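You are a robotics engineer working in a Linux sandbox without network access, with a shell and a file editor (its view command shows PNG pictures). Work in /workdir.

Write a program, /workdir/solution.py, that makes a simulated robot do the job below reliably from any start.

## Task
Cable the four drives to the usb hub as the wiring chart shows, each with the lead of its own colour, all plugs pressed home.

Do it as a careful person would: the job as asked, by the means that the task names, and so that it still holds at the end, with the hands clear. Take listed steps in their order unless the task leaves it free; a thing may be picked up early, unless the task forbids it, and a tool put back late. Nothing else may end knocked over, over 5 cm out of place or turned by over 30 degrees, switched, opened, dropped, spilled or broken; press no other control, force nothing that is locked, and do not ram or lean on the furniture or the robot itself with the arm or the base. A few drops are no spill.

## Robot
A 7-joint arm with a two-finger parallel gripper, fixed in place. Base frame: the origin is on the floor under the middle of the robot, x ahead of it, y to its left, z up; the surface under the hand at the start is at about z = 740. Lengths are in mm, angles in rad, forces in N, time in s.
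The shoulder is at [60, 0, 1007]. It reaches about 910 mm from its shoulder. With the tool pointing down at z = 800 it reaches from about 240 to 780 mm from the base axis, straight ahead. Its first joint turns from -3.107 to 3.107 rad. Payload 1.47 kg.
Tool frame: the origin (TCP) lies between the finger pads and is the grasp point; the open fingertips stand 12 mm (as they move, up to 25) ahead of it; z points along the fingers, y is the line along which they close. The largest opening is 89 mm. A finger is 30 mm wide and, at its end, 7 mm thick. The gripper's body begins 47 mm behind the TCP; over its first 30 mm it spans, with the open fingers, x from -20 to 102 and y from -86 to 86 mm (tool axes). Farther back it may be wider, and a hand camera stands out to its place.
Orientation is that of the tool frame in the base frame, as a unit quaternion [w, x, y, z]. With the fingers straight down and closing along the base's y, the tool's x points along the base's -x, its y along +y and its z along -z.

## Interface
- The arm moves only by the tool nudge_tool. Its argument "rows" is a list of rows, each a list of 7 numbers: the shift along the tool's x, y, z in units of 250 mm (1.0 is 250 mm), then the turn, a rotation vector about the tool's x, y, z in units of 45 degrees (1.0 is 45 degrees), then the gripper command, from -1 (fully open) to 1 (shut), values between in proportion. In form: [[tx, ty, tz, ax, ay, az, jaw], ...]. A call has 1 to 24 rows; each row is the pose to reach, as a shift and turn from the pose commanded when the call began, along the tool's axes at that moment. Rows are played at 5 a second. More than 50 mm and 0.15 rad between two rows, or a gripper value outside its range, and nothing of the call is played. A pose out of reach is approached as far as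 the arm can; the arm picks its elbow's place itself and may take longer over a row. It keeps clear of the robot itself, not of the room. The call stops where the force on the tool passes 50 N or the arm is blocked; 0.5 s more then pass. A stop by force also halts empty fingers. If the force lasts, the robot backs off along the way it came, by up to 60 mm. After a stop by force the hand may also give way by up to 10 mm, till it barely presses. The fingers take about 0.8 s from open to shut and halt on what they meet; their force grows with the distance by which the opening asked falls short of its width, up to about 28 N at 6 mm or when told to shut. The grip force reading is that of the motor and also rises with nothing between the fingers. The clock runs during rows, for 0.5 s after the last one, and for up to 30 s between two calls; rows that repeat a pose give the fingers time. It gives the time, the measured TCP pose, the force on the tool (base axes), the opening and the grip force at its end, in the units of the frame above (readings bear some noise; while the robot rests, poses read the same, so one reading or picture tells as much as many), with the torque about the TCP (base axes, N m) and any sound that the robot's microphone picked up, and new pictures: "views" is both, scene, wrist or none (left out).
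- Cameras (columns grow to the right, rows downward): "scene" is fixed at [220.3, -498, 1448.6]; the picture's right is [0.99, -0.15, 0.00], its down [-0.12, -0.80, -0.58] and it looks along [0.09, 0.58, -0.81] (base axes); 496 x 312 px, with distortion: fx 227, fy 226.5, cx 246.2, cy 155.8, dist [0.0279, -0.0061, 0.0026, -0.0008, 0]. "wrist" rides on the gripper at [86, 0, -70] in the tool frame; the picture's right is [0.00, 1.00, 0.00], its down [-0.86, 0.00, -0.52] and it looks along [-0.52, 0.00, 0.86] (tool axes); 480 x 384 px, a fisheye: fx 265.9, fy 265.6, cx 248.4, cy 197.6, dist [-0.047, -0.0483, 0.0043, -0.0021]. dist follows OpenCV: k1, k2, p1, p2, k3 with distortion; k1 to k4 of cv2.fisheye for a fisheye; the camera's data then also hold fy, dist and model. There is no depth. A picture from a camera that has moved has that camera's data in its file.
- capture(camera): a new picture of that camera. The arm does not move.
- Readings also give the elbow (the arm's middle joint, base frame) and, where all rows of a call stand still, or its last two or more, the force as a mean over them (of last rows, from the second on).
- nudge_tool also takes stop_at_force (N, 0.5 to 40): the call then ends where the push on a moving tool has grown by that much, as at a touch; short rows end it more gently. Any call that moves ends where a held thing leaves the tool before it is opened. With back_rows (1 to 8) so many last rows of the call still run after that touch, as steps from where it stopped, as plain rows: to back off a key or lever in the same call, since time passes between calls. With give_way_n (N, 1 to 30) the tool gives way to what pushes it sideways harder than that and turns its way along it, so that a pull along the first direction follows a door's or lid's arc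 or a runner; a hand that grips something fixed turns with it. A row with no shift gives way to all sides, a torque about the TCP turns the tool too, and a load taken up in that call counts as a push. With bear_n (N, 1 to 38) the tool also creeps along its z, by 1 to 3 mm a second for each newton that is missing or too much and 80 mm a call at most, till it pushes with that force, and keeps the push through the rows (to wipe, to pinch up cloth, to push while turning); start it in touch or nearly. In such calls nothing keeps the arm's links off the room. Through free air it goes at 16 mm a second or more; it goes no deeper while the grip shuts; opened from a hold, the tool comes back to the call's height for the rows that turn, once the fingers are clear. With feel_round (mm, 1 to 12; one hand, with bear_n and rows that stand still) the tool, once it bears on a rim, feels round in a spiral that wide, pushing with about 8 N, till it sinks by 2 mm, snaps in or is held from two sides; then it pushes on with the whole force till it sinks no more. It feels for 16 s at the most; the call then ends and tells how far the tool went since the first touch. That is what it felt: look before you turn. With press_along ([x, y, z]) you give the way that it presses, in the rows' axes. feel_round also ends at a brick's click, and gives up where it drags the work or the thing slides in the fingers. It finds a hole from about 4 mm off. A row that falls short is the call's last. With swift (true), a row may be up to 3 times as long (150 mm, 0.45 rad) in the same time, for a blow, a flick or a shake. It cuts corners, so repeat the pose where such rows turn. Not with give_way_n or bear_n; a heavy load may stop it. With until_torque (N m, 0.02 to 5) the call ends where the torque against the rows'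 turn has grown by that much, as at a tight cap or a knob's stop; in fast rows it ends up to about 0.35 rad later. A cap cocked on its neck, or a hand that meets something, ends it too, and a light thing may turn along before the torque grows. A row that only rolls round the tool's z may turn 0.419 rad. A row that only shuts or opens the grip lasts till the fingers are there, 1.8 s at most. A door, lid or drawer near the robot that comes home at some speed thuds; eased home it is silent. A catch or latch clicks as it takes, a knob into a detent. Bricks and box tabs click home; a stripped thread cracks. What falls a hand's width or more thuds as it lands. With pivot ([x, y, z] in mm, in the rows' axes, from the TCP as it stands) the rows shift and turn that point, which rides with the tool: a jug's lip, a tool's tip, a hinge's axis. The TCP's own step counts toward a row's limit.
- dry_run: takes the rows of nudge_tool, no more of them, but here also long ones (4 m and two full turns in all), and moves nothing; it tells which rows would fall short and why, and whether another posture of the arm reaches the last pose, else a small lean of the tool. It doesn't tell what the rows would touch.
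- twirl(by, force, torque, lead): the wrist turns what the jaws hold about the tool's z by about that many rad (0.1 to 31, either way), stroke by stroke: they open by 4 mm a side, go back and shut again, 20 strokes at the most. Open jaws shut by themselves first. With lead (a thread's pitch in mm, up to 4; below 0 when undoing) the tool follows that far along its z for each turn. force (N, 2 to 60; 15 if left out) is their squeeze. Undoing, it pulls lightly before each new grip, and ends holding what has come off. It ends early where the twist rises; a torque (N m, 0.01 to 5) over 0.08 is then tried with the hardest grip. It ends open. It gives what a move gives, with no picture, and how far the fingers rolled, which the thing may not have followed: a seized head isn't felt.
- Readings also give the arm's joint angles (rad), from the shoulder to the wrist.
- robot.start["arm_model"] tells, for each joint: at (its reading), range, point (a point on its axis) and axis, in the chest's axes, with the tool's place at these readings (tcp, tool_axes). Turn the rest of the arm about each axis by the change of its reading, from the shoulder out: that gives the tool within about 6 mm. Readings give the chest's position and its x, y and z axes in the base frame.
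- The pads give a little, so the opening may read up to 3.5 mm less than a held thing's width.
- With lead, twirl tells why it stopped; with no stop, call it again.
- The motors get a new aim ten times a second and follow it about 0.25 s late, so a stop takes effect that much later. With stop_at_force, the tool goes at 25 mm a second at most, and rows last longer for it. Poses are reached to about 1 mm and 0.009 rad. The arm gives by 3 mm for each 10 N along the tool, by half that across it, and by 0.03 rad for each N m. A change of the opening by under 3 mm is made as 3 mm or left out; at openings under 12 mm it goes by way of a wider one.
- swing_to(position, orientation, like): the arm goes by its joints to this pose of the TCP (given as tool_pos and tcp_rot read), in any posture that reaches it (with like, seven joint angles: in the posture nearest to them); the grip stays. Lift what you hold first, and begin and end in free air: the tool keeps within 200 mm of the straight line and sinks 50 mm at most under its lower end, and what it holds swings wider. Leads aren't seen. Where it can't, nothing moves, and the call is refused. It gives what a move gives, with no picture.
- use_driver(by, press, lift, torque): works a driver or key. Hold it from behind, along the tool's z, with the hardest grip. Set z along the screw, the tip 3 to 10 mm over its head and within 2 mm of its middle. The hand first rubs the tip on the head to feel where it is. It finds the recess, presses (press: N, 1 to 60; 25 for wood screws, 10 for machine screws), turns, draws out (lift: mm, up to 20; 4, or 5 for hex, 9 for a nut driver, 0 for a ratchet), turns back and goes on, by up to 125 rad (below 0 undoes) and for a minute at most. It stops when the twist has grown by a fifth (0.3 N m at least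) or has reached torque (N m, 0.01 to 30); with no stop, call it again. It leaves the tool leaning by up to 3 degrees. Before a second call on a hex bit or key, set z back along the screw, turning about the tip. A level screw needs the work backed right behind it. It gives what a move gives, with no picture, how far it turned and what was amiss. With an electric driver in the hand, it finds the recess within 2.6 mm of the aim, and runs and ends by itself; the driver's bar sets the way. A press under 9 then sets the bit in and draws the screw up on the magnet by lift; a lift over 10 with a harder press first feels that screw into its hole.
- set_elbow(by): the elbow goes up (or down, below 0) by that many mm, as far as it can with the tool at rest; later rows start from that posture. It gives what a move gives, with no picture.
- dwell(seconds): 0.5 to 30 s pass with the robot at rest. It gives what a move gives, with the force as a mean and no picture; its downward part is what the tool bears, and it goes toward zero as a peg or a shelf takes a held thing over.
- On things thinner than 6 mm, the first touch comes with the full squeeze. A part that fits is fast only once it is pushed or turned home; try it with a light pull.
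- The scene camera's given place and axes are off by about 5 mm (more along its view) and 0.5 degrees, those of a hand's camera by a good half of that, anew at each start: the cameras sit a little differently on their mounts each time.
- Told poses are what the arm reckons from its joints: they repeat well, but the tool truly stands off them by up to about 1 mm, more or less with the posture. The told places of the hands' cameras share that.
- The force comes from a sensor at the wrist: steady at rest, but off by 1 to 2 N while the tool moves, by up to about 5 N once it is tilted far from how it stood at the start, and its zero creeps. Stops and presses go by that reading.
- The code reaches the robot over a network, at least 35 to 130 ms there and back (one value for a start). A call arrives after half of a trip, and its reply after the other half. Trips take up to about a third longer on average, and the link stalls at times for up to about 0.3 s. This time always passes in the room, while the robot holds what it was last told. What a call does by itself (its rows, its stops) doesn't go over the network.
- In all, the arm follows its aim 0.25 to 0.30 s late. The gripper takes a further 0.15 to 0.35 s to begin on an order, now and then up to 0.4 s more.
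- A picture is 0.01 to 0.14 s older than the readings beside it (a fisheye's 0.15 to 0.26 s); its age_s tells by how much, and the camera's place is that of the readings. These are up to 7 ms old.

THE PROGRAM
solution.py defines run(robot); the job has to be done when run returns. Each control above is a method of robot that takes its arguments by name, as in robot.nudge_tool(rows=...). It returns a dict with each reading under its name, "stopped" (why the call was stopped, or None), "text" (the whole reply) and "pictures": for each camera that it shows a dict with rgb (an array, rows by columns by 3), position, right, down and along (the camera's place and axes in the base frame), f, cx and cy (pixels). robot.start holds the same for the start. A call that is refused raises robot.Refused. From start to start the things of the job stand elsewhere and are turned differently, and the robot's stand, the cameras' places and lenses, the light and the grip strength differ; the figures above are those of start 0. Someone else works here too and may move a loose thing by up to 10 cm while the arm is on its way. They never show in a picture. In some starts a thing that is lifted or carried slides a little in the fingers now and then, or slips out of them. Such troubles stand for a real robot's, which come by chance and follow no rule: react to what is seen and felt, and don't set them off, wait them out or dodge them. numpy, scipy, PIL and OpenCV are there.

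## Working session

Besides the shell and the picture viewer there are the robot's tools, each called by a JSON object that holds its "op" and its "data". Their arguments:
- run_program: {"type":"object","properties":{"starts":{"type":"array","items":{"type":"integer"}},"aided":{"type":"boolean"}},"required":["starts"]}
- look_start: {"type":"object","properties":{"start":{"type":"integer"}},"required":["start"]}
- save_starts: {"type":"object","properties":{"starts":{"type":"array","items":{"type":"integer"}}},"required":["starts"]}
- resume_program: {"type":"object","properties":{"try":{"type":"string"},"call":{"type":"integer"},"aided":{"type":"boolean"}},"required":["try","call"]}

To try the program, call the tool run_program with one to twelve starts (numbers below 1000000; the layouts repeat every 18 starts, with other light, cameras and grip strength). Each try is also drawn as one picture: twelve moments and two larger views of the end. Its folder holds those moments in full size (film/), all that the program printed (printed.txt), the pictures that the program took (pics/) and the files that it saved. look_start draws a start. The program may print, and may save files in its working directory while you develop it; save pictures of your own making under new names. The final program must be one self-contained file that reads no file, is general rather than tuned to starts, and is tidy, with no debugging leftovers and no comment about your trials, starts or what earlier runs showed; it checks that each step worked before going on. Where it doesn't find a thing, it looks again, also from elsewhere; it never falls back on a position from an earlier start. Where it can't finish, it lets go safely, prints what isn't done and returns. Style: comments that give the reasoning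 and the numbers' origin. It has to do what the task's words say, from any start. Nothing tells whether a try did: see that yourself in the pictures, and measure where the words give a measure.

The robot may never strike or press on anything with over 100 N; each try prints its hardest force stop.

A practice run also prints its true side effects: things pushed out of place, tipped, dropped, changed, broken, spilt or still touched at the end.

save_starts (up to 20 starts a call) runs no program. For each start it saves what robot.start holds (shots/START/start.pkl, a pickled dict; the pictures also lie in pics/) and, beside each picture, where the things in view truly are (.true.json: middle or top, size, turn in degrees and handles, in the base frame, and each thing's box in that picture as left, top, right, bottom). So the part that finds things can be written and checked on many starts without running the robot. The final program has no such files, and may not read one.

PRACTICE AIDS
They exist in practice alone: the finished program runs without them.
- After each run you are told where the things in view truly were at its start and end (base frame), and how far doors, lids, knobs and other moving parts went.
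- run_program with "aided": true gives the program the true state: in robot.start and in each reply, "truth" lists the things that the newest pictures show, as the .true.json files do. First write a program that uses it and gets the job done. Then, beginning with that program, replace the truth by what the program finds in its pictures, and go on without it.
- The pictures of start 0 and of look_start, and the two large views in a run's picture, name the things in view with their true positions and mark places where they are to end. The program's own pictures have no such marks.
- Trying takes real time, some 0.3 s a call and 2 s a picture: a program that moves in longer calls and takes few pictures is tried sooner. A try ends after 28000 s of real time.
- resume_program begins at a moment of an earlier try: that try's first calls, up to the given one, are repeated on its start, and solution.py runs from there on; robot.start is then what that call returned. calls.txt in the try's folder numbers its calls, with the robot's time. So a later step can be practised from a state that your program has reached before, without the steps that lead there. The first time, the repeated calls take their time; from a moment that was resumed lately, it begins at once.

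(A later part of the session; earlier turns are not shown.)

```bash
cd /workdir && cat src/a_head.py src/b_view.py
```

```text
"""Cable four drives to a USB hub as the wiring chart shows."""
import collections
import dataclasses
import itertools

import cv2
import numpy as np
from scipy.optimize import least_squares
from scipy.sparse.csgraph import minimum_spanning_tree, shortest_path
from scipy.spatial import cKDTree, distance_matrix
from scipy.spatial.transform import Rotation
from scipy.special import erf

UP = np.array([0.0, 0.0, 1.0])
COLOURS = ("red", "yellow", "green", "blue")

# Sizes of the things (mm), measured in close pictures and by touch.
TABLE_Z = 740.0                             # as told; refined from the ports' height
HUB_SIZE = (176.0, 90.0, 48.0)
HUB_MIDDLE = 4.5                            # the hub's middle lies so far behind its ports
DRIVE_SIZE = (21.0, 112.0, 90.0)            # the height is that over the table
RACK_SIZE = (176.0, 124.0, 40.0)
BANK_MIDDLE = 32.3                          # the drives' middle lies so far behind their ports
PORT_X = np.array([-63.0, -21.0, 21.0, 63.0])   # same pitch on the hub and on the bank
DIGIT_Y, DIGIT_HEIGHT = -26.0, 14.5         # the numbers printed before the hub's ports
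# White print at each port (a number, a drive's label): how far behind it, and half its field's size.
PRINT = {"hub": (DIGIT_Y, 10, 10), "bank": (54.5, 8, 27)}
SHELL, BODY, NECK = 10.0, 24.0, 10.0        # a plug's three stiff parts, from its tip
PLUG_LENGTH = SHELL + BODY + NECK
PLUG_WIDTH, PLUG_THICK, NECK_WIDTH = 16.0, 9.0, 6.0
SHELL_HALF = np.array([2.25, 6.0])          # half the shell's thickness and width
# A plug's axes start at its tip: x is the way it points, y its width, z its thickness.
PLUG_MIDDLE = np.array([-SHELL - BODY / 2, 0.0, 0.0])
PLUG_TAIL = np.array([-PLUG_LENGTH, 0.0, 0.0])
CABLE_RADIUS = 2.0
CABLE_REACH = 215.0                         # of its 290 mm, what is left between two tight bends
# A lead with one plug in a port has dragged the other to so far off, with its tail raised by this angle.
LANDING = {"hub": (240.0, 0.3), "bank": (195.0, 0.45)}
HANG = 450.0                                # held so high, a lead hangs clear of the table and the hub
CABLE_TOP = 210.0                           # how high over the table a plugged lead can arch

# The hand, in tool axes.
FINGER_TIP, FINGER_HALF = 24.8, 15.0        # fingertips at small openings; half a finger's width
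FULL_GAP = 89.0
GRASP_PLAY = 12.0                           # the fingers come down so much wider than the plug
TIP_CLEARANCE = 0.7                         # and shut so far over the table
GRIP_PLAY = 1.2                             # shut on a plug, their opening reads within this of its width
CABLE_GAP = 20.0                            # their opening for a cable, whose place is less sure
CAMERA_AT = np.array([86.0, 0.0, -70.0])
HOVER = 20.0                                # a plug is carried to so far over a port that is clear
SKIM = 3.0                                  # its tip goes sideways at this height, too low for a cable to get under it
TWIST = 0.12                                # rad between tries at a port, which jams a plug turned by over half that
FINE = 0.5                                  # mm between samples where a place has to be exact
GIVE = 0.7                                  # mm that the aim must go on for each N of push


class Trouble(Exception):
    """A step did not work; the text says what was seen or felt."""


# ---------------------------------------------------------------- geometry

def unit(v):
    v = np.asarray(v, float)
    return v / (np.linalg.norm(v, axis=-1, keepdims=True) + 1e-12)


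def turn(rotation_vector):
    return Rotation.from_rotvec(rotation_vector).as_matrix()


def level(heading):
    return np.array([np.cos(heading), np.sin(heading), 0.0])


def heading_of(v):
    return float(np.arctan2(v[1], v[0]))


def wrap(angle):
    return (angle + np.pi) % (2 * np.pi) - np.pi


def crossing(a, b, c, d):
    """Whether the lines a-b and c-d cross, seen from above."""
    return bool(np.cross(b - a, c - a)[2] * np.cross(b - a, d - a)[2] < 0 > np.cross(d - c, a - c)[2] * np.cross(d - c, b - c)[2])


def leaning(heading, lean):
    """Tool axes with the camera toward `heading`, the fingers `lean` degrees from down toward it."""
    ahead, a = level(heading), np.radians(lean)
    x, z = ahead * np.cos(a) + UP * np.sin(a), ahead * np.sin(a) - UP * np.cos(a)
    return np.column_stack([x, np.cross(z, x), z])


class Pose:
    """A place p and axes R (its columns x, y, z)."""

    def __init__(self, p, R):
        self.p, self.R = np.array(p, float), np.array(R, float)
        self.x, self.y, self.z = self.R.T

    @staticmethod
    def flat(p, heading):
        return Pose(p, np.column_stack([level(heading), level(heading + np.pi / 2), UP]))

    def at(self, local):
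        return np.asarray(local, float) @ self.R.T + self.p

    def local(self, points):
        return (np.asarray(points, float) - self.p) @ self.R

    def shifted(self, by):
        return Pose(self.p + by, self.R)

    def turned(self, rotation_vector, about):
        R = turn(rotation_vector)
        return Pose(about + R @ (self.p - about), R @ self.R)

    def inverse(self):
        return Pose(-self.R.T @ self.p, self.R.T)

    def __matmul__(self, other):
        return Pose(self.at(other.p), self.R @ other.R)


class Box:
    """The space from `low` to `high` in the axes of `pose`."""

    def __init__(self, low, high, pose=Pose(np.zeros(3), np.eye(3))):
        self.low, self.high, self.pose = np.array(low, float), np.array(high, float), pose

    def distance(self, points):
        """Signed: below zero inside."""
        local = self.pose.local(points)
        out = np.maximum(self.low - local, local - self.high)
        most = np.maximum(np.maximum(out[..., 0], out[..., 1]), out[..., 2])
        out = np.maximum(out, 0)
        return np.sqrt(np.einsum("...i,...i", out, out)) + np.minimum(most, 0)

    def corners(self):
        return self.pose.at(list(itertools.product(*zip(self.low, self.high))))

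    def range_from(self, eye, rays, grown):
        """How far each ray goes till it meets the box, made larger by `grown` (inf: it misses)."""
        start, way = self.pose.local(eye), (rays @ self.pose.R).T + 1e-12
        a, b = (self.low - grown - start)[:, None] / way, (self.high + grown - start)[:, None] / way
        enter, leave = np.minimum(a, b).max(axis=0), np.maximum(a, b).min(axis=0)
        return np.where((enter < leave) & (enter > 0), enter, np.inf)


PLUG_BODY = Box((-SHELL - BODY, -PLUG_WIDTH / 2, -PLUG_THICK / 2), (-SHELL, PLUG_WIDTH / 2, PLUG_THICK / 2))
PLUG_CORNERS = np.vstack([PLUG_BODY.corners(), Box((-SHELL, *-SHELL_HALF[::-1]), (0, *SHELL_HALF[::-1])).corners()])


def hand_balls(gap):
    """The hand as balls (x, y, z, radius) in tool axes; the first FINGER_BALLS are the fingers."""
    def pair(xs, y, zs, radius):
        return [(x, side * y, z, radius) for x in xs for z in zs for side in (-1, 1)]

    return np.array(pair((-11.5, -4, 4, 11.5), gap / 2 + 3.5, (21.3, 13), 3.5)
                    + pair((-9, 0, 9), gap / 2 + 6, (2, -9), 6.5)
                    + pair((-7, 7), gap / 2 + 12, (-21,), 11) + pair((-6, 6), gap / 2 + 26, (-38,), 12)   # knuckles
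                    + pair((-12, 12), 46, (-55,), 8) + pair((0,), 14, (-67,), 21) + pair((0,), 40, (-67,), 21)
                    + pair((0,), 24, (-110,), 38) + [(0, 0, z, 43) for z in (-155, -200, -245)]          # wrist
                    + pair((86,), 10, (-72,), 21) + [(65, 0, -110, 16), (-48, 0, -100, 15)])             # camera, connector


FINGER_BALLS = 28


# ---------------------------------------------------------------- pictures

class View:
    """One picture with its camera. `mount` corrects the told camera: a shift (mm) and a turn
    (mrad) in its own axes."""

    def __init__(self, picture, mount=np.zeros(6)):
        self.rgb = np.asarray(picture["rgb"])
        self.told = Pose(picture["position"], np.column_stack([picture[k] for k in ("right", "down", "along")]))
        self.focal = np.array([picture["f"], picture.get("fy", picture["f"])])
        self.centre = np.array([picture["cx"], picture["cy"]])
        self.dist = np.array(picture.get("dist", np.zeros(5)), float)
        self.fisheye = picture.get("model") == "fisheye"
        self.grey = self.rgb.astype(np.float32) @ np.float32([0.30, 0.59, 0.11])
        self.white = self.rgb.min(axis=2).astype(np.float32)
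        self.paint, self.cable = colour_maps(self.rgb)
        self.depth = self.alike = None              # see Bench.shade
        self.remount(mount)

    def remount(self, mount):
        self.pose = self.told @ Pose(mount[:3], turn(mount[3:] / 1000))

    def _radius(self, angle):
        return angle * np.polyval([*self.dist[3::-1], 1.0], angle * angle)

    def project(self, points):
        """Pixels of points; those outside the lens's field land far outside the picture."""
        x, y, z = np.moveaxis(self.pose.local(points), -1, 0)
        side = np.hypot(x, y) + 1e-9
        angle = np.arctan2(side, z)
        if self.fisheye:
            gain = self._radius(angle) / side
            u, v = x * gain, y * gain
        else:
            k1, k2, p1, p2, k3 = self.dist
            x, y = x / np.maximum(z, 1), y / np.maximum(z, 1)
            r2 = x * x + y * y
            gain = 1 + r2 * (k1 + r2 * (k2 + r2 * k3))
            u = x * gain + 2 * p1 * x * y + p2 * (r2 + 2 * x * x)
            v = y * gain + 2 * p2 * x * y + p1 * (r2 + 2 * y * y)
        pixels = np.stack([u, v], axis=-1) * self.focal + self.centre
        return np.where((angle < 1.05)[..., None], pixels, -1000.0)    # the fisheye's rim

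    def rays(self, pixels):
        """Directions of the hand camera's pixels."""
        flat = (np.asarray(pixels, float) - self.centre) / self.focal
        angles = np.linspace(0, 1.25, 500)
        angle = np.interp(np.linalg.norm(flat, axis=-1), self._radius(angles), angles)[..., None]
        return np.concatenate([unit(flat) * np.sin(angle), np.cos(angle)], axis=-1) @ self.pose.R.T

    def lookup(self, points):
        """Row and column of each point, and whether the camera has a free sight of it."""
        pixels = np.rint(self.project(points)).astype(int)
        inside = np.clip(pixels, 0, np.array(self.grey.shape[::-1]) - 1)
        row, column = inside[..., 1], inside[..., 0]
        nearer = np.linalg.norm(points - self.pose.p, axis=-1) < self.depth[row, column]
        return row, column, nearer & (pixels == inside).all(axis=-1)

    def pixel_size(self, point):
        return np.linalg.norm(point - self.pose.p) / self.focal[0]

    def flatten(self, image, plane, half_x, half_y, step):
        """`image` as it lies on the x-y plane of `plane`: columns along x, rows along y."""
        x, y = np.meshgrid(ticks(half_x, step), ticks(half_y, step))
        pixels = self.project(plane.at(np.stack([x, y, 0 * x], axis=-1))).astype(np.float32)
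        return cv2.remap(image, pixels[..., 0], pixels[..., 1], cv2.INTER_LINEAR)


def ticks(half, step):
    n = int(round(half / step))
    return np.arange(-n, n + 1) * step


def colour_maps(rgb):
    """Two maps for each of COLOURS: how surely a pixel has that paint (0 to 1), and whether it may
    be cable. Both go by ratios of channels, which do not change in shade."""
    darkest = rgb[::3, ::3].min(axis=2)
    haze = np.percentile(darkest[darkest > 3], 2)   # stray light, which the black fingers show
    image = np.maximum(rgb.astype(np.float32) - 0.6 * haze, 0) + 4     # 4 keeps the grain of black things colourless
    lit = image[::3, ::3][image[::3, ::3].min(axis=2) > 70]
    if len(lit):                                    # most of the room is grey: take out the cast
        image /= np.median(lit / lit.mean(axis=1, keepdims=True), axis=0) ** 0.7
    image = cv2.GaussianBlur(image, (0, 0), 0.5)
    glare = np.clip(image.max(axis=2) - 135, 0, 0.6 * image.min(axis=2))       # white light off a glossy face
    r, g, b = np.moveaxis(np.log(image - glare[..., None]), -1, 0)
    # Each bound lies midway between the plugs and the likest other thing (mat, card, floor).
    margins = (np.minimum(r - g - 0.55, r - b - 0.45),
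               np.minimum(np.minimum(r, g) - b - 0.60, 2 * (0.45 - np.abs(r - g - 0.1))),
               np.minimum(1.5 * (g - (r + b) / 2 - 0.3), 2 * np.minimum(g - r - 0.15, g - b - 0.05)),
               np.minimum(b - r - 0.75, 2 * (b - g - 0.15)))
    paint = np.clip(0.5 + np.stack(margins, axis=-1) / 0.5, 0, 1).astype(np.float32)
    # A cable is so thin that blur pales it: it counts where it is more tinted than its surroundings.
    tint = (r - (g + b) / 2) + 0.866j * (g - b)
    around = [cv2.medianBlur(np.uint8(np.clip(128 + 100 * part, 0, 255)), 21) / 100 - 1.28
              for part in (tint.real, tint.imag)]
    extra = tint - around[0] - 1j * around[1]
    cable = []
    for hue in np.radians([0, 50, 140, 215]):
        own, added = tint * np.exp(-1j * hue), extra * np.exp(-1j * hue)
        cable.append((own.real > 0.15) & (added.real > 0.22) & (np.abs(np.angle(added)) < 0.43))
    return paint, (np.stack(cable, axis=-1) & (rgb.max(axis=2) > 35)[..., None]) | (paint > 0.5)


def peak(score, step):
    """The best value of a map and its place from the map's middle, between the samples."""
    row, column = np.unravel_index(np.argmax(score), score.shape)
    place = []
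    for line, i in ((score[row], column), (score[:, column], row)):
        between = 0.0
        if 0 < i < len(line) - 1:
            between = 0.5 * (line[i - 1] - line[i + 1]) / (line[i - 1] - 2 * line[i] + line[i + 1] - 1e-9)
        place.append((i + between - (len(line) - 1) / 2) * step)
    return float(score[row, column]), np.array([*place, 0.0])


def best_turn(guess, degrees, score_map, step):
    """Search a pattern on the level plane `guess`, turned by each of `degrees`: (score, pose)."""
    found = []
    for angle in degrees:
        plane = Pose(guess.p, turn(UP * np.radians(angle)) @ guess.R)
        score, place = peak(score_map(plane), step)
        found.append((score, Pose(plane.at(place), plane.R)))
    return max(found, key=lambda f: f[0])


def find_bank(view, guess, reach, degrees):
    """Four bars side by side, one of each colour. The pose is that of their row of ports."""
    step = 3.0

    def score_map(plane):
        bars = cv2.blur(view.flatten(view.paint, plane, reach + 80, reach + 60, step),
                        (int(DRIVE_SIZE[0] / step), int(DRIVE_SIZE[1] / step)))
        slots = np.max([np.roll(bars, -int(x / step), axis=1) for x in PORT_X], axis=0)
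        return slots.prod(axis=2) ** 0.25

    score, middle = best_turn(guess.shifted(guess.y * BANK_MIDDLE), degrees, score_map, step)
    return score, middle.shifted(-middle.y * BANK_MIDDLE)


def digit_picture(digit, height, step, half_x, half_y):
    """A white digit on black, laid out as View.flatten gives it."""
    fine = 4
    size = (len(ticks(half_x, step)), len(ticks(half_y, step)))
    sheet = np.zeros((300, 300), np.uint8)
    cv2.putText(sheet, str(digit), (60, 240), cv2.FONT_HERSHEY_SIMPLEX, 8, 255, 32)
    x, y, w, h = cv2.boundingRect(sheet)
    scale = fine * height / step / h
    warp = [[scale, 0, fine * size[0] / 2 - scale * (x + w / 2)], [0, -scale, fine * size[1] / 2 + scale * (y + h / 2)]]
    large = cv2.warpAffine(sheet, np.array(warp), (fine * size[0], fine * size[1]))
    return cv2.GaussianBlur(cv2.resize(large, size, interpolation=cv2.INTER_AREA).astype(np.float32), (0, 0), 1.0)


def find_hub(view, guess, reach, degrees):
    """The numbers 1 to 4 in a row. The pose is that of the row of ports, x from 1 to 4."""
    digits = [digit_picture(d, DIGIT_HEIGHT, 1.0, 12, 11) for d in (1, 2, 3, 4)]

    def score_map(plane):
        flat = cv2.GaussianBlur(view.flatten(view.white, plane, reach + PORT_X[-1] + 12, reach + 11, 1.0), (0, 0), 0.7)
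        parts = [flat[:, first:first + 2 * reach + 25] for first in (PORT_X - PORT_X[0]).astype(int)]
        return np.mean([cv2.matchTemplate(part, digit, cv2.TM_CCOEFF_NORMED) for part, digit in zip(parts, digits)], axis=0)

    score, middle = best_turn(guess.shifted(guess.y * DIGIT_Y), degrees, score_map, 1.0)
    return score, middle.shifted(-middle.y * DIGIT_Y)


def port_map(view, plane, reach):
    """How well a port explains the picture round each place within `reach` (0 to 1). A port is a
    13 x 5.5 mm slot in a thin rim; either may glint or be dark, so both brightnesses are free."""
    half_x, half_y = 6.0, 10.0
    x, y = np.meshgrid(ticks(half_x, FINE), ticks(half_y, FINE))
    blur = 1.3 * view.pixel_size(plane.p)

    def patch(a, b):
        return (erf((a - x) / blur) + erf((a + x) / blur)) * (erf((b - y) / blur) + erf((b + y) / blur))

    shapes = np.stack([1 + 0 * x, x, y, patch(2.75, 6.5), patch(3.5, 7.25)], axis=-1)
    basis = np.linalg.qr(shapes.reshape(-1, 5))[0].T.reshape(5, *x.shape).astype(np.float32)
    flat = view.flatten(view.grey, plane, half_x + reach, half_y + reach, FINE)
    flat -= flat.mean()
    parts = [cv2.matchTemplate(flat, b, cv2.TM_CCORR) ** 2 for b in basis]
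    whole = cv2.matchTemplate(flat * flat, np.ones_like(basis[0]), cv2.TM_CCORR) - sum(parts[:3])
    return (parts[3] + parts[4]) / (np.maximum(whole, 0) + 2.0 * x.size)     # the sum is for the grain


def port_pose(row, index):
    return row.shifted(row.x * PORT_X[index])


# Something flat by which a row is found: its place in the row's axes, and a function like port_map.
Mark = collections.namedtuple("Mark", "place score_map")
PORTS = [Mark(np.array([x, 0, 0]), port_map) for x in PORT_X]


def print_mark(views, row, x, y, half_x, half_y):
    """A piece of print as the views show it. It can still be seen when plugs fill the ports."""
    patch = np.median([view.flatten(view.white, Pose(row.at([x, y, 0]), row.R), half_x, half_y, FINE) for view in views], axis=0)

    def score_map(view, plane, reach):
        flat = view.flatten(view.white, plane, half_x + reach, half_y + reach, FINE)
        return np.maximum(cv2.matchTemplate(flat, patch, cv2.TM_CCOEFF_NORMED), 0) ** 2

    return Mark(np.array([x, y, 0]), score_map)


def find_marks(view, guess, marks, reach, degrees):
    """The pose of a row from its marks."""
    return best_turn(guess, degrees, lambda plane: np.mean(
        [mark.score_map(view, Pose(plane.at(mark.place), plane.R), reach) for mark in marks], axis=0), FINE)


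def sight_marks(view, row, marks, reach):
    """(place in the row, place seen) for those marks that the view shows clearly within `reach`."""
    _, row = find_marks(view, row, marks, reach, [0])
    seen = []
    for mark in marks:
        score, off = peak(mark.score_map(view, Pose(row.at(mark.place), row.R), 2.5), FINE)
        if score > 0.55 and np.abs(off).max() < 2.3:        # other things score under 0.4
            seen.append((mark.place, row.at(mark.place + off)))
    return seen
```

```bash
cd /workdir && cat src/c_bench.py
```

```text
# ---------------------------------------------------------------- what is on the table

def calibrate(views, rows):
    """Fit the camera's mount and the two rows of ports to views from several sides. Gives these
    and the median miss in pixels."""
    sightings = [(view, name, np.array(sight_marks(view, row, PORTS, 12))) for view in views for name, row in rows.items()]
    sightings = [(view, name, seen[:, 0], view.project(seen[:, 1])) for view, name, seen in sightings if len(seen)]
    if len(sightings) < 6:
        raise Trouble("too few ports were seen to calibrate the camera")

    def rows_of(x):
        return {name: Pose.flat(row.p + [*x[6 + 3 * k:8 + 3 * k], 0], heading_of(row.x) + x[8 + 3 * k] / 100)
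                for k, (name, row) in enumerate(rows.items())}

    def misses(x):
        now = rows_of(x)
        for view in views:
            view.remount(x[:6])
        gaps = [view.project(now[name].at(places)) - pixels for view, name, places, pixels in sightings]
        return np.r_[np.concatenate(gaps).ravel(), x[:6] / [10, 10, 10, 20, 20, 20]]    # told: a few mm, mrad

    fit = least_squares(misses, np.zeros(12), loss="soft_l1", f_scale=0.5)
    return fit.x[:6], rows_of(fit.x), float(np.median(np.abs(misses(fit.x)[:-6])))


def blobs(view, colour, radius):
    """Rays to the middles of the colour's patches that a disc of `radius` pixels fits in."""
    mask = view.paint[..., colour] > 0.5
    if view.alike is not None:
        mask &= ~view.alike[..., colour]
    core = cv2.distanceTransform(mask.astype(np.uint8), cv2.DIST_L2, 5) >= radius
    _, _, _, middles = cv2.connectedComponentsWithStats(cv2.dilate(core.astype(np.uint8), np.ones((3, 3))))
    return view.rays(middles[1:])


def crossings(views, colour, radius, miss):
    """Places where rays to the colour's patches in two views pass within `miss` of each other."""
    found = []
    for (a, rays_a), (b, rays_b) in itertools.combinations([(v.pose.p, blobs(v, colour, radius(v))) for v in views], 2):
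        for u, v in itertools.product(rays_a, rays_b):
            s, t = np.linalg.lstsq(np.column_stack([u, -v]), b - a, rcond=None)[0]
            apart = np.linalg.norm(a + s * u - b - t * v)
            if apart < miss and min(s, t) > 60:
                found.append((apart, (a + s * u + b + t * v) / 2))
    return [place for _, place in sorted(found, key=lambda f: f[0])]


def read_chart(views, bank):
    """The chart's box, and for each colour the index of its hub port. Each colour's line runs from
    a square (the drive) down to a tab, which stands over the number of its port."""
    tabs, squares = [], []
    for colour in range(4):
        marks = [p for p in crossings(views, colour, lambda view: 3.3, 4)
                 if bank.local(p)[1] > 140 and abs(bank.local(p)[0]) < 280 and bank.local(p)[2] > -55]
        if len(marks) < 2:
            raise Trouble(f"the chart's {COLOURS[colour]} line was not seen")
        tabs.append(min(marks, key=lambda p: p[2]))
        squares.append(max(marks, key=lambda p: p[2]))
    tabs, squares = np.array(tabs), np.array(squares)
    across = np.linalg.svd((tabs - tabs.mean(axis=0)) * [1, 1, 0])[2][0]
    across *= np.sign(across @ bank.x)
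    normal = unit(np.cross(across, np.median(squares, axis=0) - np.median(tabs, axis=0)))
    sheet = Pose(tabs.mean(axis=0), np.column_stack([across, np.cross(normal, across), normal]))
    digits = [digit_picture(d, 36, 2.0, 20, 24) for d in (1, 2, 3, 4)]      # 36 mm high, 31 under the tabs
    likeness = np.array([[max(cv2.matchTemplate(view.flatten(view.grey, Pose(tab - 31 * sheet.y, sheet.R), 30, 34, 2.0),
                                                digit, cv2.TM_CCOEFF_NORMED).max() for view in views)
                          for digit in digits] for tab in tabs])
    ports = max(itertools.permutations(range(4)), key=lambda order: likeness[range(4), order].sum())
    if likeness[range(4), ports].min() < 0.4 or np.ptp(tabs[:, 2]) > 25:
        raise Trouble("the chart's numbers could not be read")
    DBG('chart', likeness.round(2).tolist(), sheet.p, sheet.y)
    return Box((-240, -85, -10), (180, 245, 0), sheet), list(ports)         # the board, from the tabs' middle


def outline_distance(view, plug, pixels):
    """How far (in pixels) each pixel lies outside the outline of the plug's coloured parts: its
    body, and its neck, which tapers into the first, still straight piece of cable."""
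    spots = view.project(plug.at(np.vstack([PLUG_BODY.corners(), PLUG_TAIL + [NECK, 0, 0], PLUG_TAIL - [NECK, 0, 0]])))
    hull = spots[cv2.convexHull(spots[:8].astype(np.float32), returnPoints=False)[:, 0]]
    outward = unit(np.roll(hull, -1, axis=0) - hull)[:, ::-1] * [1, -1]
    to_body = (outward @ pixels.T - (outward * hull).sum(axis=1, keepdims=True)).max(axis=0)
    a, along = spots[8], spots[9] - spots[8]
    share = np.clip((pixels - a) @ along / (along @ along + 1e-9), 0, 1)
    radius = np.interp(share, [0, 0.6], [3.2, CABLE_RADIUS]) / view.pixel_size(plug.at(PLUG_TAIL))
    return np.minimum(to_body, np.hypot(*(pixels - a - np.outer(share, along)).T) - radius)


@dataclasses.dataclass(order=True)
class Match:
    """A plug's pose, with its mean overlap in the views that show it. The greater is the better."""
    overlap: float
    views: int
    plug: Pose = dataclasses.field(compare=False)


class PlugFit:
    """Matches a plug's outline to the paint round one place in several views."""

    def __init__(self, views, colour, place):
        self.windows = []
        for view in views:
            size = view.pixel_size(place)
            offsets = ticks(30 / size, max(1, int(1.2 / size)))
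            pixels = np.rint(view.project(place)) + np.stack(np.meshgrid(offsets, offsets), axis=-1).reshape(-1, 2)
            pixels = pixels[((pixels >= 0) & (pixels < view.grey.shape[::-1])).all(axis=1)]
            column, row = pixels.astype(int).T
            paint = view.paint[row, column, colour]
            covered = (paint < 0.5) & np.delete(view.cable[row, column], colour, axis=1).any(axis=1)
            telling = ((view.depth[row, column] > np.linalg.norm(place - view.pose.p))
                       & ~view.alike[row, column, colour] & ~covered)
            if telling.sum() > 0.15 * len(offsets) ** 2:
                self.windows.append((view, pixels[telling], paint[telling]))

    def _outside(self, plug, bloat):
        return [outline_distance(view, plug, pixels) - bloat for view, pixels, _ in self.windows]

    @staticmethod
    def _drawn(outside):
        return np.clip(0.5 - outside / 2.5, 0, 1)

    def overlaps(self, plug, bloat=0.0):
        """Shared area over joint area, for each view that has either. Paint that lies over 5 mm
        off is taken for the lead's own cable."""
        shares = []
        for outside, (view, _, paint) in zip(self._outside(plug, bloat), self.windows):
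            drawn, paint = self._drawn(outside), paint * (outside < 5 / view.pixel_size(plug.p))
            joint = np.maximum(drawn, paint).sum()
            if joint > 60:
                shares.append(np.minimum(drawn, paint).sum() / joint)
        return shares or [0.0]

    def shows(self, plug):
        """Whether a view has a free sight of most of the plug's body."""
        axis = plug.at([(-x, 0, PLUG_THICK / 2) for x in np.linspace(SHELL, SHELL + BODY, 8)])
        return any(view.lookup(axis)[2].mean() > 0.7 for view, _, _ in self.windows)

    def score(self, plug):
        return np.mean(self.overlaps(plug))

    def nearest(self, plug):
        """The pose, or one shifted and turned on the level where the plug has plainly moved."""
        if self.score(plug) > 0.6:
            return plug
        middle, turned = plug.at(PLUG_MIDDLE), [turn(UP * angle) @ plug.R for angle in ticks(0.6, 0.3)]
        return max((Pose(middle + [x, y, 0] - R @ PLUG_MIDDLE, R) for x in ticks(15, 5) for y in ticks(15, 5) for R in turned),
                   key=self.score)

    def refine(self, plug, shifts, turns, ground=None):
        """The best Match from shifting along and turning about the given base directions, with the
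        plug resting on the height `ground` if that is given. The last unknown is the blur's
        bloating of the paint."""
        middle = plug.at(PLUG_MIDDLE)
        shifts, turns = np.reshape(shifts, (-1, 3)), np.reshape(turns, (-1, 3))

        def moved(x):
            R = turn(x[len(shifts):-1] @ turns / 15) @ plug.R
            return Pose(middle + x[:len(shifts)] @ shifts - R @ PLUG_MIDDLE, R)

        def misses(x):
            gaps = [self._drawn(outside) - paint for outside, (_, _, paint) in zip(self._outside(moved(x), x[-1]), self.windows)]
            floating = 0 if ground is None else lowest(moved(x)) - ground
            return np.concatenate([*gaps, 0.1 * x[:-1], [1.5 * x[-1], 6 * floating]])

        x = least_squares(misses, np.zeros(len(shifts) + len(turns) + 1), max_nfev=15, ftol=2e-3, x_scale=3.0).x
        overlaps = self.overlaps(moved(x), np.clip(x[-1], -1.5, 1.5))
        return Match(np.mean(overlaps), len(overlaps), moved(x))


def tail_to_cable(views, colour, plug):
    """The plug, turned round if the cable leaves at its other end."""
    distances = [cv2.distanceTransform(np.uint8(~view.cable[..., colour] | view.alike[..., colour]), cv2.DIST_L2, 3)
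                 for view in views]

    def bareness(pose):
        """How far (mm, up to 12) the cable is from the line behind the tail; unseen, it is taken as half that."""
        points, gaps = pose.at([(-x, 0, 0) for x in np.arange(PLUG_LENGTH, PLUG_LENGTH + 16, 2)]), [[6.0] * 4]
        for view, distance in zip(views, distances):
            row, column, seen = view.lookup(points)
            gaps.append(np.minimum(distance[row, column] * view.pixel_size(pose.p), 12)[seen & ~view.alike[row, column, colour]])
        return np.concatenate(gaps).mean()

    return min(plug, Pose(plug.at(2 * PLUG_MIDDLE), plug.R * [-1, -1, 1]), key=bareness)


def lowest(plug):
    return plug.at(PLUG_CORNERS)[:, 2].min()


def plug_at(middle, heading, dip=0.0, roll=0.0):
    R = Rotation.from_euler("ZYX", [heading, dip, roll]).as_matrix()
    return Pose(middle - R @ PLUG_MIDDLE, R)


def standing(port, way=1):
    """A plug with its tip on a port's mouth; `way` (1 or -1) says which way round."""
    return Pose(port.p, np.column_stack([-UP, way * port.y, way * port.x]))


class Bench:
    """What is known of the table and the things on it."""

    def __init__(self, rows):
        self.rows = rows                            # "hub", "bank": the pose of its row of ports
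        self.table = rows["hub"].p[2] - HUB_SIZE[2]
        self.port_of = {}                           # "hub", "bank": for each colour its port's index
        self.prints = {}                            # "hub", "bank": its marks other than the ports
        self.chart = None
        self.seated = set()                         # (colour, row name)
        self.strays = 0                             # of these, so many have been heard to come out
        self.cables = [np.zeros((0, 3)) for _ in COLOURS]
        self.plugs = [[] for _ in COLOURS]          # the loose ones

    @property
    def site(self):
        """Axes on the table under the hub's ports: x to the right, y away from the robot."""
        hub, bank = self.rows["hub"], self.rows["bank"]
        return Pose.flat([*hub.p[:2], self.table], heading_of(hub.x + bank.x))

    def port(self, colour, name):
        return port_pose(self.rows[name], self.port_of[name][colour])

    def open_ports(self, colour):
        return [name for name in self.rows if (colour, name) not in self.seated]

    def fixed_end(self, colour):
        """The lead's plug that is home, if it has one."""
        return next((standing(self.port(c, name)).shifted(-UP * SHELL) for c, name in self.seated if c == colour), None)

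    def other_cables(self, colour):
        return np.vstack(self.cables[:colour] + self.cables[colour + 1:])

    def drive(self, index):
        w, d, h = DRIVE_SIZE
        return Box((-w / 2, BANK_MIDDLE - d / 2, -h), (w / 2, BANK_MIDDLE + d / 2, 0), port_pose(self.rows["bank"], index))

    def housings(self):
        (w, d, h), (rack_w, rack_d, rack_h) = HUB_SIZE, RACK_SIZE
        return [Box((-w / 2, HUB_MIDDLE - d / 2, -h), (w / 2, HUB_MIDDLE + d / 2, 0), self.rows["hub"]),
                Box((-rack_w / 2, BANK_MIDDLE - rack_d / 2, -DRIVE_SIZE[2]),
                    (rack_w / 2, BANK_MIDDLE + rack_d / 2, rack_h - DRIVE_SIZE[2]), self.rows["bank"])]

    def solids(self):
        half = np.array([PLUG_THICK, PLUG_WIDTH]) / 2
        plugs = [Box((*-half, 0), (*half, BODY + NECK), self.port(*seat)) for seat in self.seated]
        return self.housings() + [self.drive(i) for i in range(4)] + plugs + ([self.chart] if self.chart else [])

    def room(self, points):
        """Distance from each point to the nearest solid thing (the table aside), or to the ends of
        the stretch of table that the outlooks cover."""
        return np.min([490 - np.abs(self.site.local(points)[..., 0])] + [box.distance(points) for box in self.solids()], axis=0)

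    def ground(self, point):
        """Height of the surface under a point."""
        tops = [box.pose.p[2] for box in [self.housings()[0]] + [self.drive(i) for i in range(4)]
                if box.distance(np.array([*point[:2], box.pose.p[2] - 5])) < 0]
        return max([self.table] + tops)

    def read_drives(self, view):
        """Which drive has which colour."""
        shares = np.array([view.flatten(view.paint, self.drive(i).pose.shifted(self.rows["bank"].y * 20), 6, 10, 1.0)
                           .mean(axis=(0, 1)) for i in range(4)])
        self.port_of["bank"] = shares.argmax(axis=0).tolist()
        if sorted(self.port_of["bank"]) != [0, 1, 2, 3]:
            raise Trouble("the drives' colours could not be told apart")

    def shade(self, view, tool, gap):
        """Note in the view how far each pixel sees (depth), and where a drive or the chart has the
        colour of a lead (alike)."""
        height, width = view.grey.shape
        grid = np.stack(np.meshgrid(np.arange(0.5, width, 2), np.arange(0.5, height, 2)), axis=-1)
        rays = view.rays(grid.reshape(-1, 2))

        def reach(boxes, grown):
            ranges = np.min([box.range_from(view.pose.p, rays, grown) for box in boxes], axis=0)
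            return np.minimum(ranges, 1e4).astype(np.float32)

        def whole(values):
            return cv2.resize(values.reshape(grid.shape[:2]), (width, height), interpolation=cv2.INTER_NEAREST)

        hand = [Box((-20, -60, -100), (20, 60, -47), tool)]
        for side, (thick, end) in itertools.product((-1, 1), ((7.5, FINGER_TIP), (12, 4), (22, -16), (45, -28))):
            inner, outer = sorted((side * gap / 2, side * (gap / 2 + thick)))
            hand.append(Box((-FINGER_HALF, inner, -50), (FINGER_HALF, outer, end), tool))
        drives = [reach([self.drive(i)], 2.5) for i in self.port_of["bank"]]
        chart = reach([self.chart], 0)
        depth = np.min([reach(hand, 1) - 8, reach(self.housings(), 1), chart, *drives], axis=0) + 8
        view.depth = whole(depth * (rays @ view.pose.z > np.cos(0.98)))
        view.alike = np.stack([whole(np.minimum(drive, chart)) < 1e3 for drive in drives], axis=-1)

    def note_prints(self, views):
        self.prints = {name: [print_mark(views, row, x, *PRINT[name]) for x in PORT_X] for name, row in self.rows.items()}

    def update(self, views, pops):
        """Note where everything is now. `pops` plugs have been heard to leave a port since the last time."""
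        for name in self.rows:
            self.follow_row(views, name)
        self.strays += pops
        for count, seat in sorted(((self.shown_empty(views, *seat), seat) for seat in self.seated), reverse=True):
            if count >= (2 if self.strays else 5):  # a cable across a plug can look like a mouth
                self.seated.remove(seat)
                self.strays = max(self.strays - 1, 0)
        self.cables = [self.trace_cable(views, colour) for colour in range(4)]
        self.plugs = [self.find_plugs(views, colour) for colour in range(4)]

    def shown_empty(self, views, colour, name):
        """How many of the views show that no plug is in a port: on the hub there is no paint where it
        would stand; on a drive, which has the same paint, the bare mouth is seen."""
        def paint(view, pose):
            return view.flatten(view.paint, pose, 1, 2, 1.0).max(axis=2)

        port = self.port(colour, name)
        if name == "hub":
            body = port.shifted(UP * 0.75 * BODY)
            return sum(view.lookup(body.p)[2] and paint(view, body).max() < 0.3 for view in views)
        return sum(port_map(view, port, 2).max() > 0.55 and paint(view, port).min() < 0.6 for view in views)

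    def follow_row(self, views, name):
        """Find a row again by its marks, searching widely if it has been moved."""
        marks = self.prints[name] + [PORTS[i] for c, i in enumerate(self.port_of[name]) if (c, name) not in self.seated]

        def fitted(row):
            """The count of sightings that agree, and the pose that they agree on."""
            def moved(x):
                return Pose.flat(row.p + [x[0], x[1], 0], heading_of(row.x) + x[2] / 100)

            def misses(x):
                return np.r_[np.ravel(moved(x).at(seen[:, 0]) - seen[:, 1]), 0.1 * x]

            seen = np.reshape([entry for view in views for entry in sight_marks(view, row, marks, 10)], (-1, 2, 3))
            best = moved(least_squares(misses, np.zeros(3), loss="soft_l1", f_scale=0.5).x)
            return np.sum(np.linalg.norm(best.at(seen[:, 0]) - seen[:, 1], axis=1) < 1.5), best

        count, row = fitted(self.rows[name])
        if count < 2 * len(views):
            finder = find_hub if name == "hub" else find_bank
            for view in views:
                _, found = finder(view, self.rows[name], 130, range(-30, 31, 3))
                count, row = max((count, row), fitted(find_marks(view, found, marks, 15, range(-6, 7))[1]), key=lambda f: f[0])
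            DBG('  searched', name, self.rows[name].local(row.p), count)
        DBG2('  row', name, count)
        if count >= 4:
            self.rows[name] = row

    def trace_cable(self, views, colour):
        """Points of a lead. Each of its pixels is tried at all heights; a height holds where no
        other view sees bare ground there and at least one sees the lead too."""
        heights = self.table + np.arange(CABLE_RADIUS, 250, 2.5)
        masks = [view.cable[..., colour] & ~view.alike[..., colour] & (view.depth > 140) for view in views]
        anything = [cv2.dilate(view.cable.any(axis=2).astype(np.uint8), np.ones((3, 3))) > 0 for view in views]
        found = [np.zeros((0, 3))]
        for view, mask in zip(views, masks):
            inward = cv2.distanceTransform(mask.astype(np.uint8), cv2.DIST_L2, 3)
            spine = np.argwhere((inward > 1.2) & (inward >= cv2.dilate(inward, np.ones((3, 3)))))
            rays = view.rays(spine[::1 + len(spine) // 400, ::-1])
            rays = rays[rays[:, 2] < -0.3]
            ranges = (heights - view.pose.p[2]) / rays[:, 2:]
            points = view.pose.p + rays[:, None] * ranges[..., None]
            votes = np.where(ranges > 60, 0, -9)
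            for other, own, any_colour in zip(views, masks, anything):
                if other is not view:
                    row, column, seen = other.lookup(points)
                    votes += seen * (own[row, column] - 9 * ~any_colour[row, column])
            best = (votes == votes.max(axis=1, keepdims=True)) & (votes > 0)
            first, last = best.argmax(axis=1), len(heights) - 1 - best[:, ::-1].argmax(axis=1)
            lying = best[:, 0] | best[:, 1]
            sure = best.any(axis=1) & (lying | (last - first <= 8))
            found.append(points[np.arange(len(rays)), np.where(lying, 0, (first + last) // 2)][sure])
        points = np.vstack(found)
        return points[cKDTree(points).query_ball_point(points, 6.0, return_length=True) >= 6]    # no stray specks

    def resting(self, plug):
        return lowest(plug) < self.ground(plug.p) + 1

    def settle(self, fit, plug):
        """Refine a plug's pose. The pictures' depth is unsure and they hardly show a roll, so the
        plug is taken as resting squarely on the ground, and further as lying flat, unless that fits
        them clearly worse."""
        free = fit.refine(plug, np.eye(3), np.eye(3))
        ground = self.ground(free.plug.p)
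        if lowest(free.plug) > ground + 12:
            return free
        middle, heading, dip = free.plug.at(PLUG_MIDDLE), heading_of(free.plug.x), np.arcsin(-free.plug.x[2])
        simple = max(fit.refine(plug_at(middle, heading, dip, roll), np.eye(3), [UP, level(heading + np.pi / 2)], ground)
                     for roll in (0, np.pi / 2))
        if simple.plug.x[2] > -0.15:
            flat = fit.refine(plug_at([*middle[:2], ground + PLUG_THICK / 2], heading), np.eye(3)[:2], UP)
            simple = flat if flat.overlap > simple.overlap - 0.05 else simple
        return simple if simple.overlap > free.overlap - 0.07 or lowest(free.plug) < ground - 1 else free

    def pin_down(self, fit, plug, rolls=(0, -0.6, 0.6, np.pi / 2)):
        """Refine a plug's whole pose, from views good enough for that."""
        match = max(fit.refine(plug @ Pose(np.zeros(3), turn([roll, 0, 0])), np.eye(3), np.eye(3)) for roll in rolls)
        ground = self.ground(match.plug.p)
        return fit.refine(match.plug, np.eye(3), np.eye(3), ground) if lowest(match.plug) < ground + 3 else match

    def find_plugs(self, views, colour):
        """The loose plugs of one colour that the views show, the surest first."""
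        def radius(view):                           # wider than the cable, thinner than a plug
            return 3.0 * view.focal[0] / (1.15 * (view.pose.p[2] - self.table))

        def plausible(place, known):
            """The drive and the seated plug of this colour have parts that look like a loose plug."""
            x, y, z = self.site.local(place)
            return (abs(x) < 420 and -250 < y < 420 and z > -60 and all(np.linalg.norm(place - p) > 14 for p in known)
                    and self.drive(self.port_of["bank"][colour]).distance(place) > 18
                    and not (fixed and np.linalg.norm(place - fixed.at(PLUG_MIDDLE)) < 35))

        if not self.open_ports(colour):
            return []
        fixed, places = self.fixed_end(colour), crossings(views, colour, radius, 7)
        for view in views:
            places += [view.pose.p + ray * (self.table + 5 - view.pose.p[2]) / ray[2]
                       for ray in blobs(view, colour, radius(view)) if ray[2] < -0.3]
        tried, found = [], []
        for place in places:
            if not plausible(place, tried):
                continue
            fit = PlugFit(views, colour, place)
            starts = [max((plug_at(place, heading, dip, roll) for heading in np.radians(range(0, 360, 30))), key=fit.score)
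                      for dip, roll in ((0, 0), (0, 1.5), (0.6, 0), (1.2, 0))]
            if max(map(fit.score, starts)) < 0.4:
                continue
            match = max(fit.refine(start, np.eye(3), np.eye(3)) for start in (starts[0], max(starts[1:], key=fit.score)))
            if match.overlap > 0.5:
                match = self.settle(fit, tail_to_cable(views, colour, match.plug))
            tried.append(place)
            fresh = plausible(match.plug.at(PLUG_MIDDLE), [plug.at(PLUG_MIDDLE) for _, plug in found])
            if fresh and match.views >= (2 if self.resting(match.plug) else 3) and match.overlap > 0.64:
                found.append((match.overlap + 0.05 * match.views, match.plug))
            DBG2('  plug?', COLOURS[colour], self.site.local(place), round(match.overlap, 2), match.views)
        return [plug for _, plug in sorted(found, key=lambda f: -f[0])]
```

```bash
cd /workdir && cat src/d_arm.py
```

```text
# ---------------------------------------------------------------- the arm

class Stand:
    """A pose of the hand, with the arm's posture for it, how risky it is and how far from any cable."""

    def __init__(self, pose, posture, cost=0.0, clearance=np.inf):
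        self.pose, self.posture, self.cost, self.clearance = pose, posture, cost, clearance


class Kinematics:
    """The told arm model, for many postures at once. It chooses postures and foresees the way
    between them; the robot's own, finer model then meets the poses."""

    def __init__(self, start):
        model = start["arm_model"]
        chest = Pose(start["chest position"], np.transpose(start["chest axes"]))
        self.rest, self.range = np.array(model["at"]), np.array(model["range"])
        self.points, self.axes = chest.at(model["point"]), unit(model["axis"]) @ chest.R.T
        self.tool = chest @ Pose(model["tcp"], np.transpose(model["tool_axes"]))
        self.shoulder = self.points[0]
        self.crosses = [np.cross(np.eye(3), axis) for axis in self.axes]

    def forward(self, q):
        """TCP, tool axes, joint points and joint axes for each row of joint angles."""
        R, shift = np.tile(np.eye(3), (len(q), 1, 1)), np.zeros((len(q), 3))
        points, axes = [], []
        for point, axis, cross, angle in zip(self.points, self.axes, self.crosses, (q - self.rest).T):
            points.append(R @ point + shift)
            axes.append(R @ axis)
            angle = angle[:, None, None]
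            R = R @ (np.eye(3) + np.sin(angle) * cross + (1 - np.cos(angle)) * (cross @ cross))
            shift = points[-1] - R @ point
        return R @ self.tool.p + shift, R @ self.tool.R, np.stack(points, 1), np.stack(axes, 1)

    def solve(self, p, R, q, rounds=45):
        """Damped least squares from q. The spare joint keeps the elbow up, the wrist unflipped
        and all joints off their ends. Gives the postures and whether each is good."""
        q = np.array(q, float)
        for i in range(rounds):
            now_p, now_R, points, axes = self.forward(q)
            error = np.hstack([(p - now_p) / 300, Rotation.from_matrix(R @ now_R.transpose(0, 2, 1)).as_rotvec()])
            Jt = np.concatenate([np.cross(axes, now_p[:, None] - points) / 300, axes], axis=2)
            J = Jt.transpose(0, 2, 1)
            wish = 0.8 * (np.clip(q, self.range[:, 0] + 0.45, self.range[:, 1] - 0.45) - q)
            wish = (wish - q * [0, 0, 0.12, 0, 0.08, 0, 0]) * (i < rounds - 8)
            rest = error[..., None] - J @ wish[..., None]
            step = wish + (Jt @ np.linalg.solve(J @ Jt + 2e-3 * np.eye(6), rest))[..., 0]
            q += step * np.minimum(1, 0.35 / (np.abs(step).max(axis=1, keepdims=True) + 1e-9))
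        inside = ((q > self.range[:, 0] + 0.15) & (q < self.range[:, 1] - 0.15)).all(axis=1)
        # The elbow must be neither stretched nor folded up.
        return q, inside & (np.linalg.norm(error, axis=1) < 0.005) & (q[:, 3] > 0.75) & (q[:, 3] < 2.95)

    def postures(self, poses):
        """The best posture for each pose and how awkward it is (inf where there is none)."""
        p, R = np.array([pose.p for pose in poses]), np.array([pose.R for pose in poses])
        bearing = np.arctan2(*(p - self.shoulder).T[1::-1])
        roll = wrap(bearing - np.arctan2(R[:, 0, 1], -R[:, 1, 1]))
        seeds = np.tile([0, 0.1, 0, 2.0, 0, 0.9, 0], (len(p), 1))
        seeds[:, 0], seeds[:, 6] = bearing, roll
        # With the camera toward the robot the last joint is near one end or the other: try both.
        twice = np.flatnonzero(np.abs(roll) > 2.4)
        other = seeds[twice]
        other[:, 6] -= 2 * np.pi * np.sign(other[:, 6])
        which = np.r_[np.arange(len(p)), twice]
        q, good = self.solve(p[which], R[which], np.vstack([seeds, other]))
        tight = np.abs(np.clip(q, self.range[:, 0] + 0.45, self.range[:, 1] - 0.45) - q).sum(axis=1)
        elbow = np.abs(np.clip(q[:, 3], 1.2, 2.5) - q[:, 3])
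        backward = np.maximum(-0.5 - q[:, 1], 0)    # the robot shuns an elbow far behind the shoulder
        cost = np.where(good, 0.5 * q[:, 2] ** 2 + 0.3 * q[:, 4] ** 2 + 4 * tight + 3 * elbow + 4 * backward, np.inf)
        for k, i in enumerate(twice, len(p)):
            if cost[k] < cost[i]:
                q[i], cost[i] = q[k], cost[k]
        return q[:len(p)], cost[:len(p)]

    def stations(self, start, end, stride, depth=3):
        """Stands after `start` up to `end`, so close together that going by the joints keeps the TCP
        within 12 mm of the straight line, and that no joint turns by more than `stride` at a time."""
        between, middle = (start.posture + end.posture)[None] / 2, (start.pose.p + end.pose.p) / 2
        p, R, _, _ = self.forward(between)
        if depth == 0 or np.linalg.norm((p[0] - middle) * [1, 1, 1.5]) < 12 and np.abs(end.posture - start.posture).max() < stride:
            return [end]
        q, good = self.solve(middle[None], R, between, rounds=8)
        if not good[0]:
            return [end]
        halt = Stand(Pose(middle, R[0]), q[0])
        return self.stations(start, halt, stride, depth - 1) + self.stations(halt, end, stride, depth - 1)


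class Arm:
    """The robot's controls in base-frame terms, with its newest readings. Rows count from the
    pose last commanded, `aim`, which under load lies well beyond the measured `pose`."""

    def __init__(self, robot):
        self.robot = robot
        self.jaw = -1.0
        self.snapped = False                        # a plug was heard to go home
        self.pops = 0                               # so many were heard to come out
        self._read(robot.start, None)

    def _read(self, reply, aim):
        w, *xyz = reply["tcp_rot"]
        self.pose = Pose(reply["tool_pos"], Rotation.from_quat([*xyz, w]).as_matrix())
        self.joints = np.array(reply["joint angles"])
        self.force = np.array(reply["force"])
        fell_short = aim is None or np.linalg.norm(aim.p - self.pose.p) > 5 + 3 * GIVE * np.linalg.norm(self.force)
        if aim and fell_short and not reply["stopped"]: DBG('  SHORT', aim.p - self.pose.p, self.force, reply["text"][:200].replace("\n", " "))
        self.aim = self.pose if fell_short or reply["stopped"] else aim
        self.gap = reply["finger_gap"]
        heard = str(reply.get("heard"))
        self.snapped |= "snap" in heard or "click" in heard
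        self.pops += heard.count("pop")
        return reply["stopped"]

    def _call(self, control, aim, **arguments):
        try:
            return self._read(control(**arguments), aim)
        except self.robot.Refused as refusal:
            raise Trouble(f"the robot refused a move: {refusal}") from None

    def follow(self, poses, **options):
        """One row for each pose; gives why the call was stopped, or None."""
        steps = [self.aim.inverse() @ pose for pose in poses]
        rows = [np.r_[step.p / 250, Rotation.from_matrix(step.R).as_rotvec() / (np.pi / 4), self.jaw].tolist()
                for step in steps]
        return self._call(self.robot.nudge_tool, poses[-1], rows=rows, **options)

    def move(self, goal, step=20.0, **options):
        """A straight move in rows of `step` mm."""
        shift, twist = goal.p - self.aim.p, Rotation.from_matrix(goal.R @ self.aim.R.T).as_rotvec()
        count = int(np.clip(np.ceil(max(np.linalg.norm(shift) / step, np.linalg.norm(twist) / 0.11)), 1, 24))
        return self.follow([Pose(self.aim.p + share * shift, turn(share * twist) @ self.aim.R)
                            for share in np.arange(1, count + 1) / count], **options)

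    def shift(self, by, step=20.0, **options):
        return self.move(self.aim.shifted(by), step, **options)

    def reach(self, goal):
        """A short move, with a correction where the joints' friction leaves the tool off the goal."""
        self.move(goal, step=8)
        for _ in range(2):
            if np.linalg.norm(self.pose.p - goal.p) > 0.5:
                self.shift(0.5 * (goal.p - self.pose.p))

    def touch(self, by, step=1.2):
        """Creep till something is felt; gives whether it was."""
        return bool(self.shift(by, step, stop_at_force=2))

    def push(self, force, free, line):
        """Push down in steps, up to `force` over the reading `free`, till a snap is heard. The arm
        gives sideways too, which would tilt the plug, so each step steers the tool back under the
        point `line`. Across the fingers the plug cannot tilt: that way the port may guide it. Gives
        whether the push stayed straight: a plug that buckles thrusts sideways and pries the fingers open."""
        gap = self.gap
        for _ in range(14):
            load = self.force - free
            missing = force - load[2]
            if np.hypot(*load[:2]) > 4 + 0.2 * load[2] or abs(self.gap - gap) > 0.8 or (line - self.pose.p)[2] > SHELL + 4:
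                return False
            if self.snapped or missing < 1.5:
                return True
            steering = 0.6 * (line - self.pose.p) + 0.2 * (load @ self.pose.y) * self.pose.y
            if self.shift([*np.clip(steering[:2], -1, 1), -min(4, GIVE * missing)], step=1.5):
                return False
        return True

    def ease(self):
        """Stop pushing."""
        self.move(self.pose, step=8)

    def swing_to(self, stand):
        """Go to a stand by the joints, or by rows where the robot finds no such way."""
        x, y, z, w = Rotation.from_matrix(stand.pose.R).as_quat().tolist()
        try:
            return self._call(self.robot.swing_to, stand.pose, position=stand.pose.p.tolist(), orientation=[w, x, y, z],
                              like=stand.posture.tolist())
        except Trouble:
            return self.move(stand.pose)

    def creep_to(self, stand):
        """Go to a stand by feel. Rows let the elbow wander, so it is then brought back to the planned posture."""
        for _ in range(3):                          # near full stretch a row may fall short, which ends the call
            stopped = self.move(stand.pose, stop_at_force=7)
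            if stopped or np.linalg.norm(self.pose.p - stand.pose.p) < 10:
                break
        if not stopped and np.abs(self.joints - stand.posture)[:3].max() > 0.35:
            DBG('  elbow', self.joints, stand.posture)
            return self.swing_to(stand)
        return stopped

    def grip(self, gap):
        self.jaw = float(np.clip(1 - 2 * gap / FULL_GAP, -1, 1))
        return self.follow([self.aim] * 2)
```

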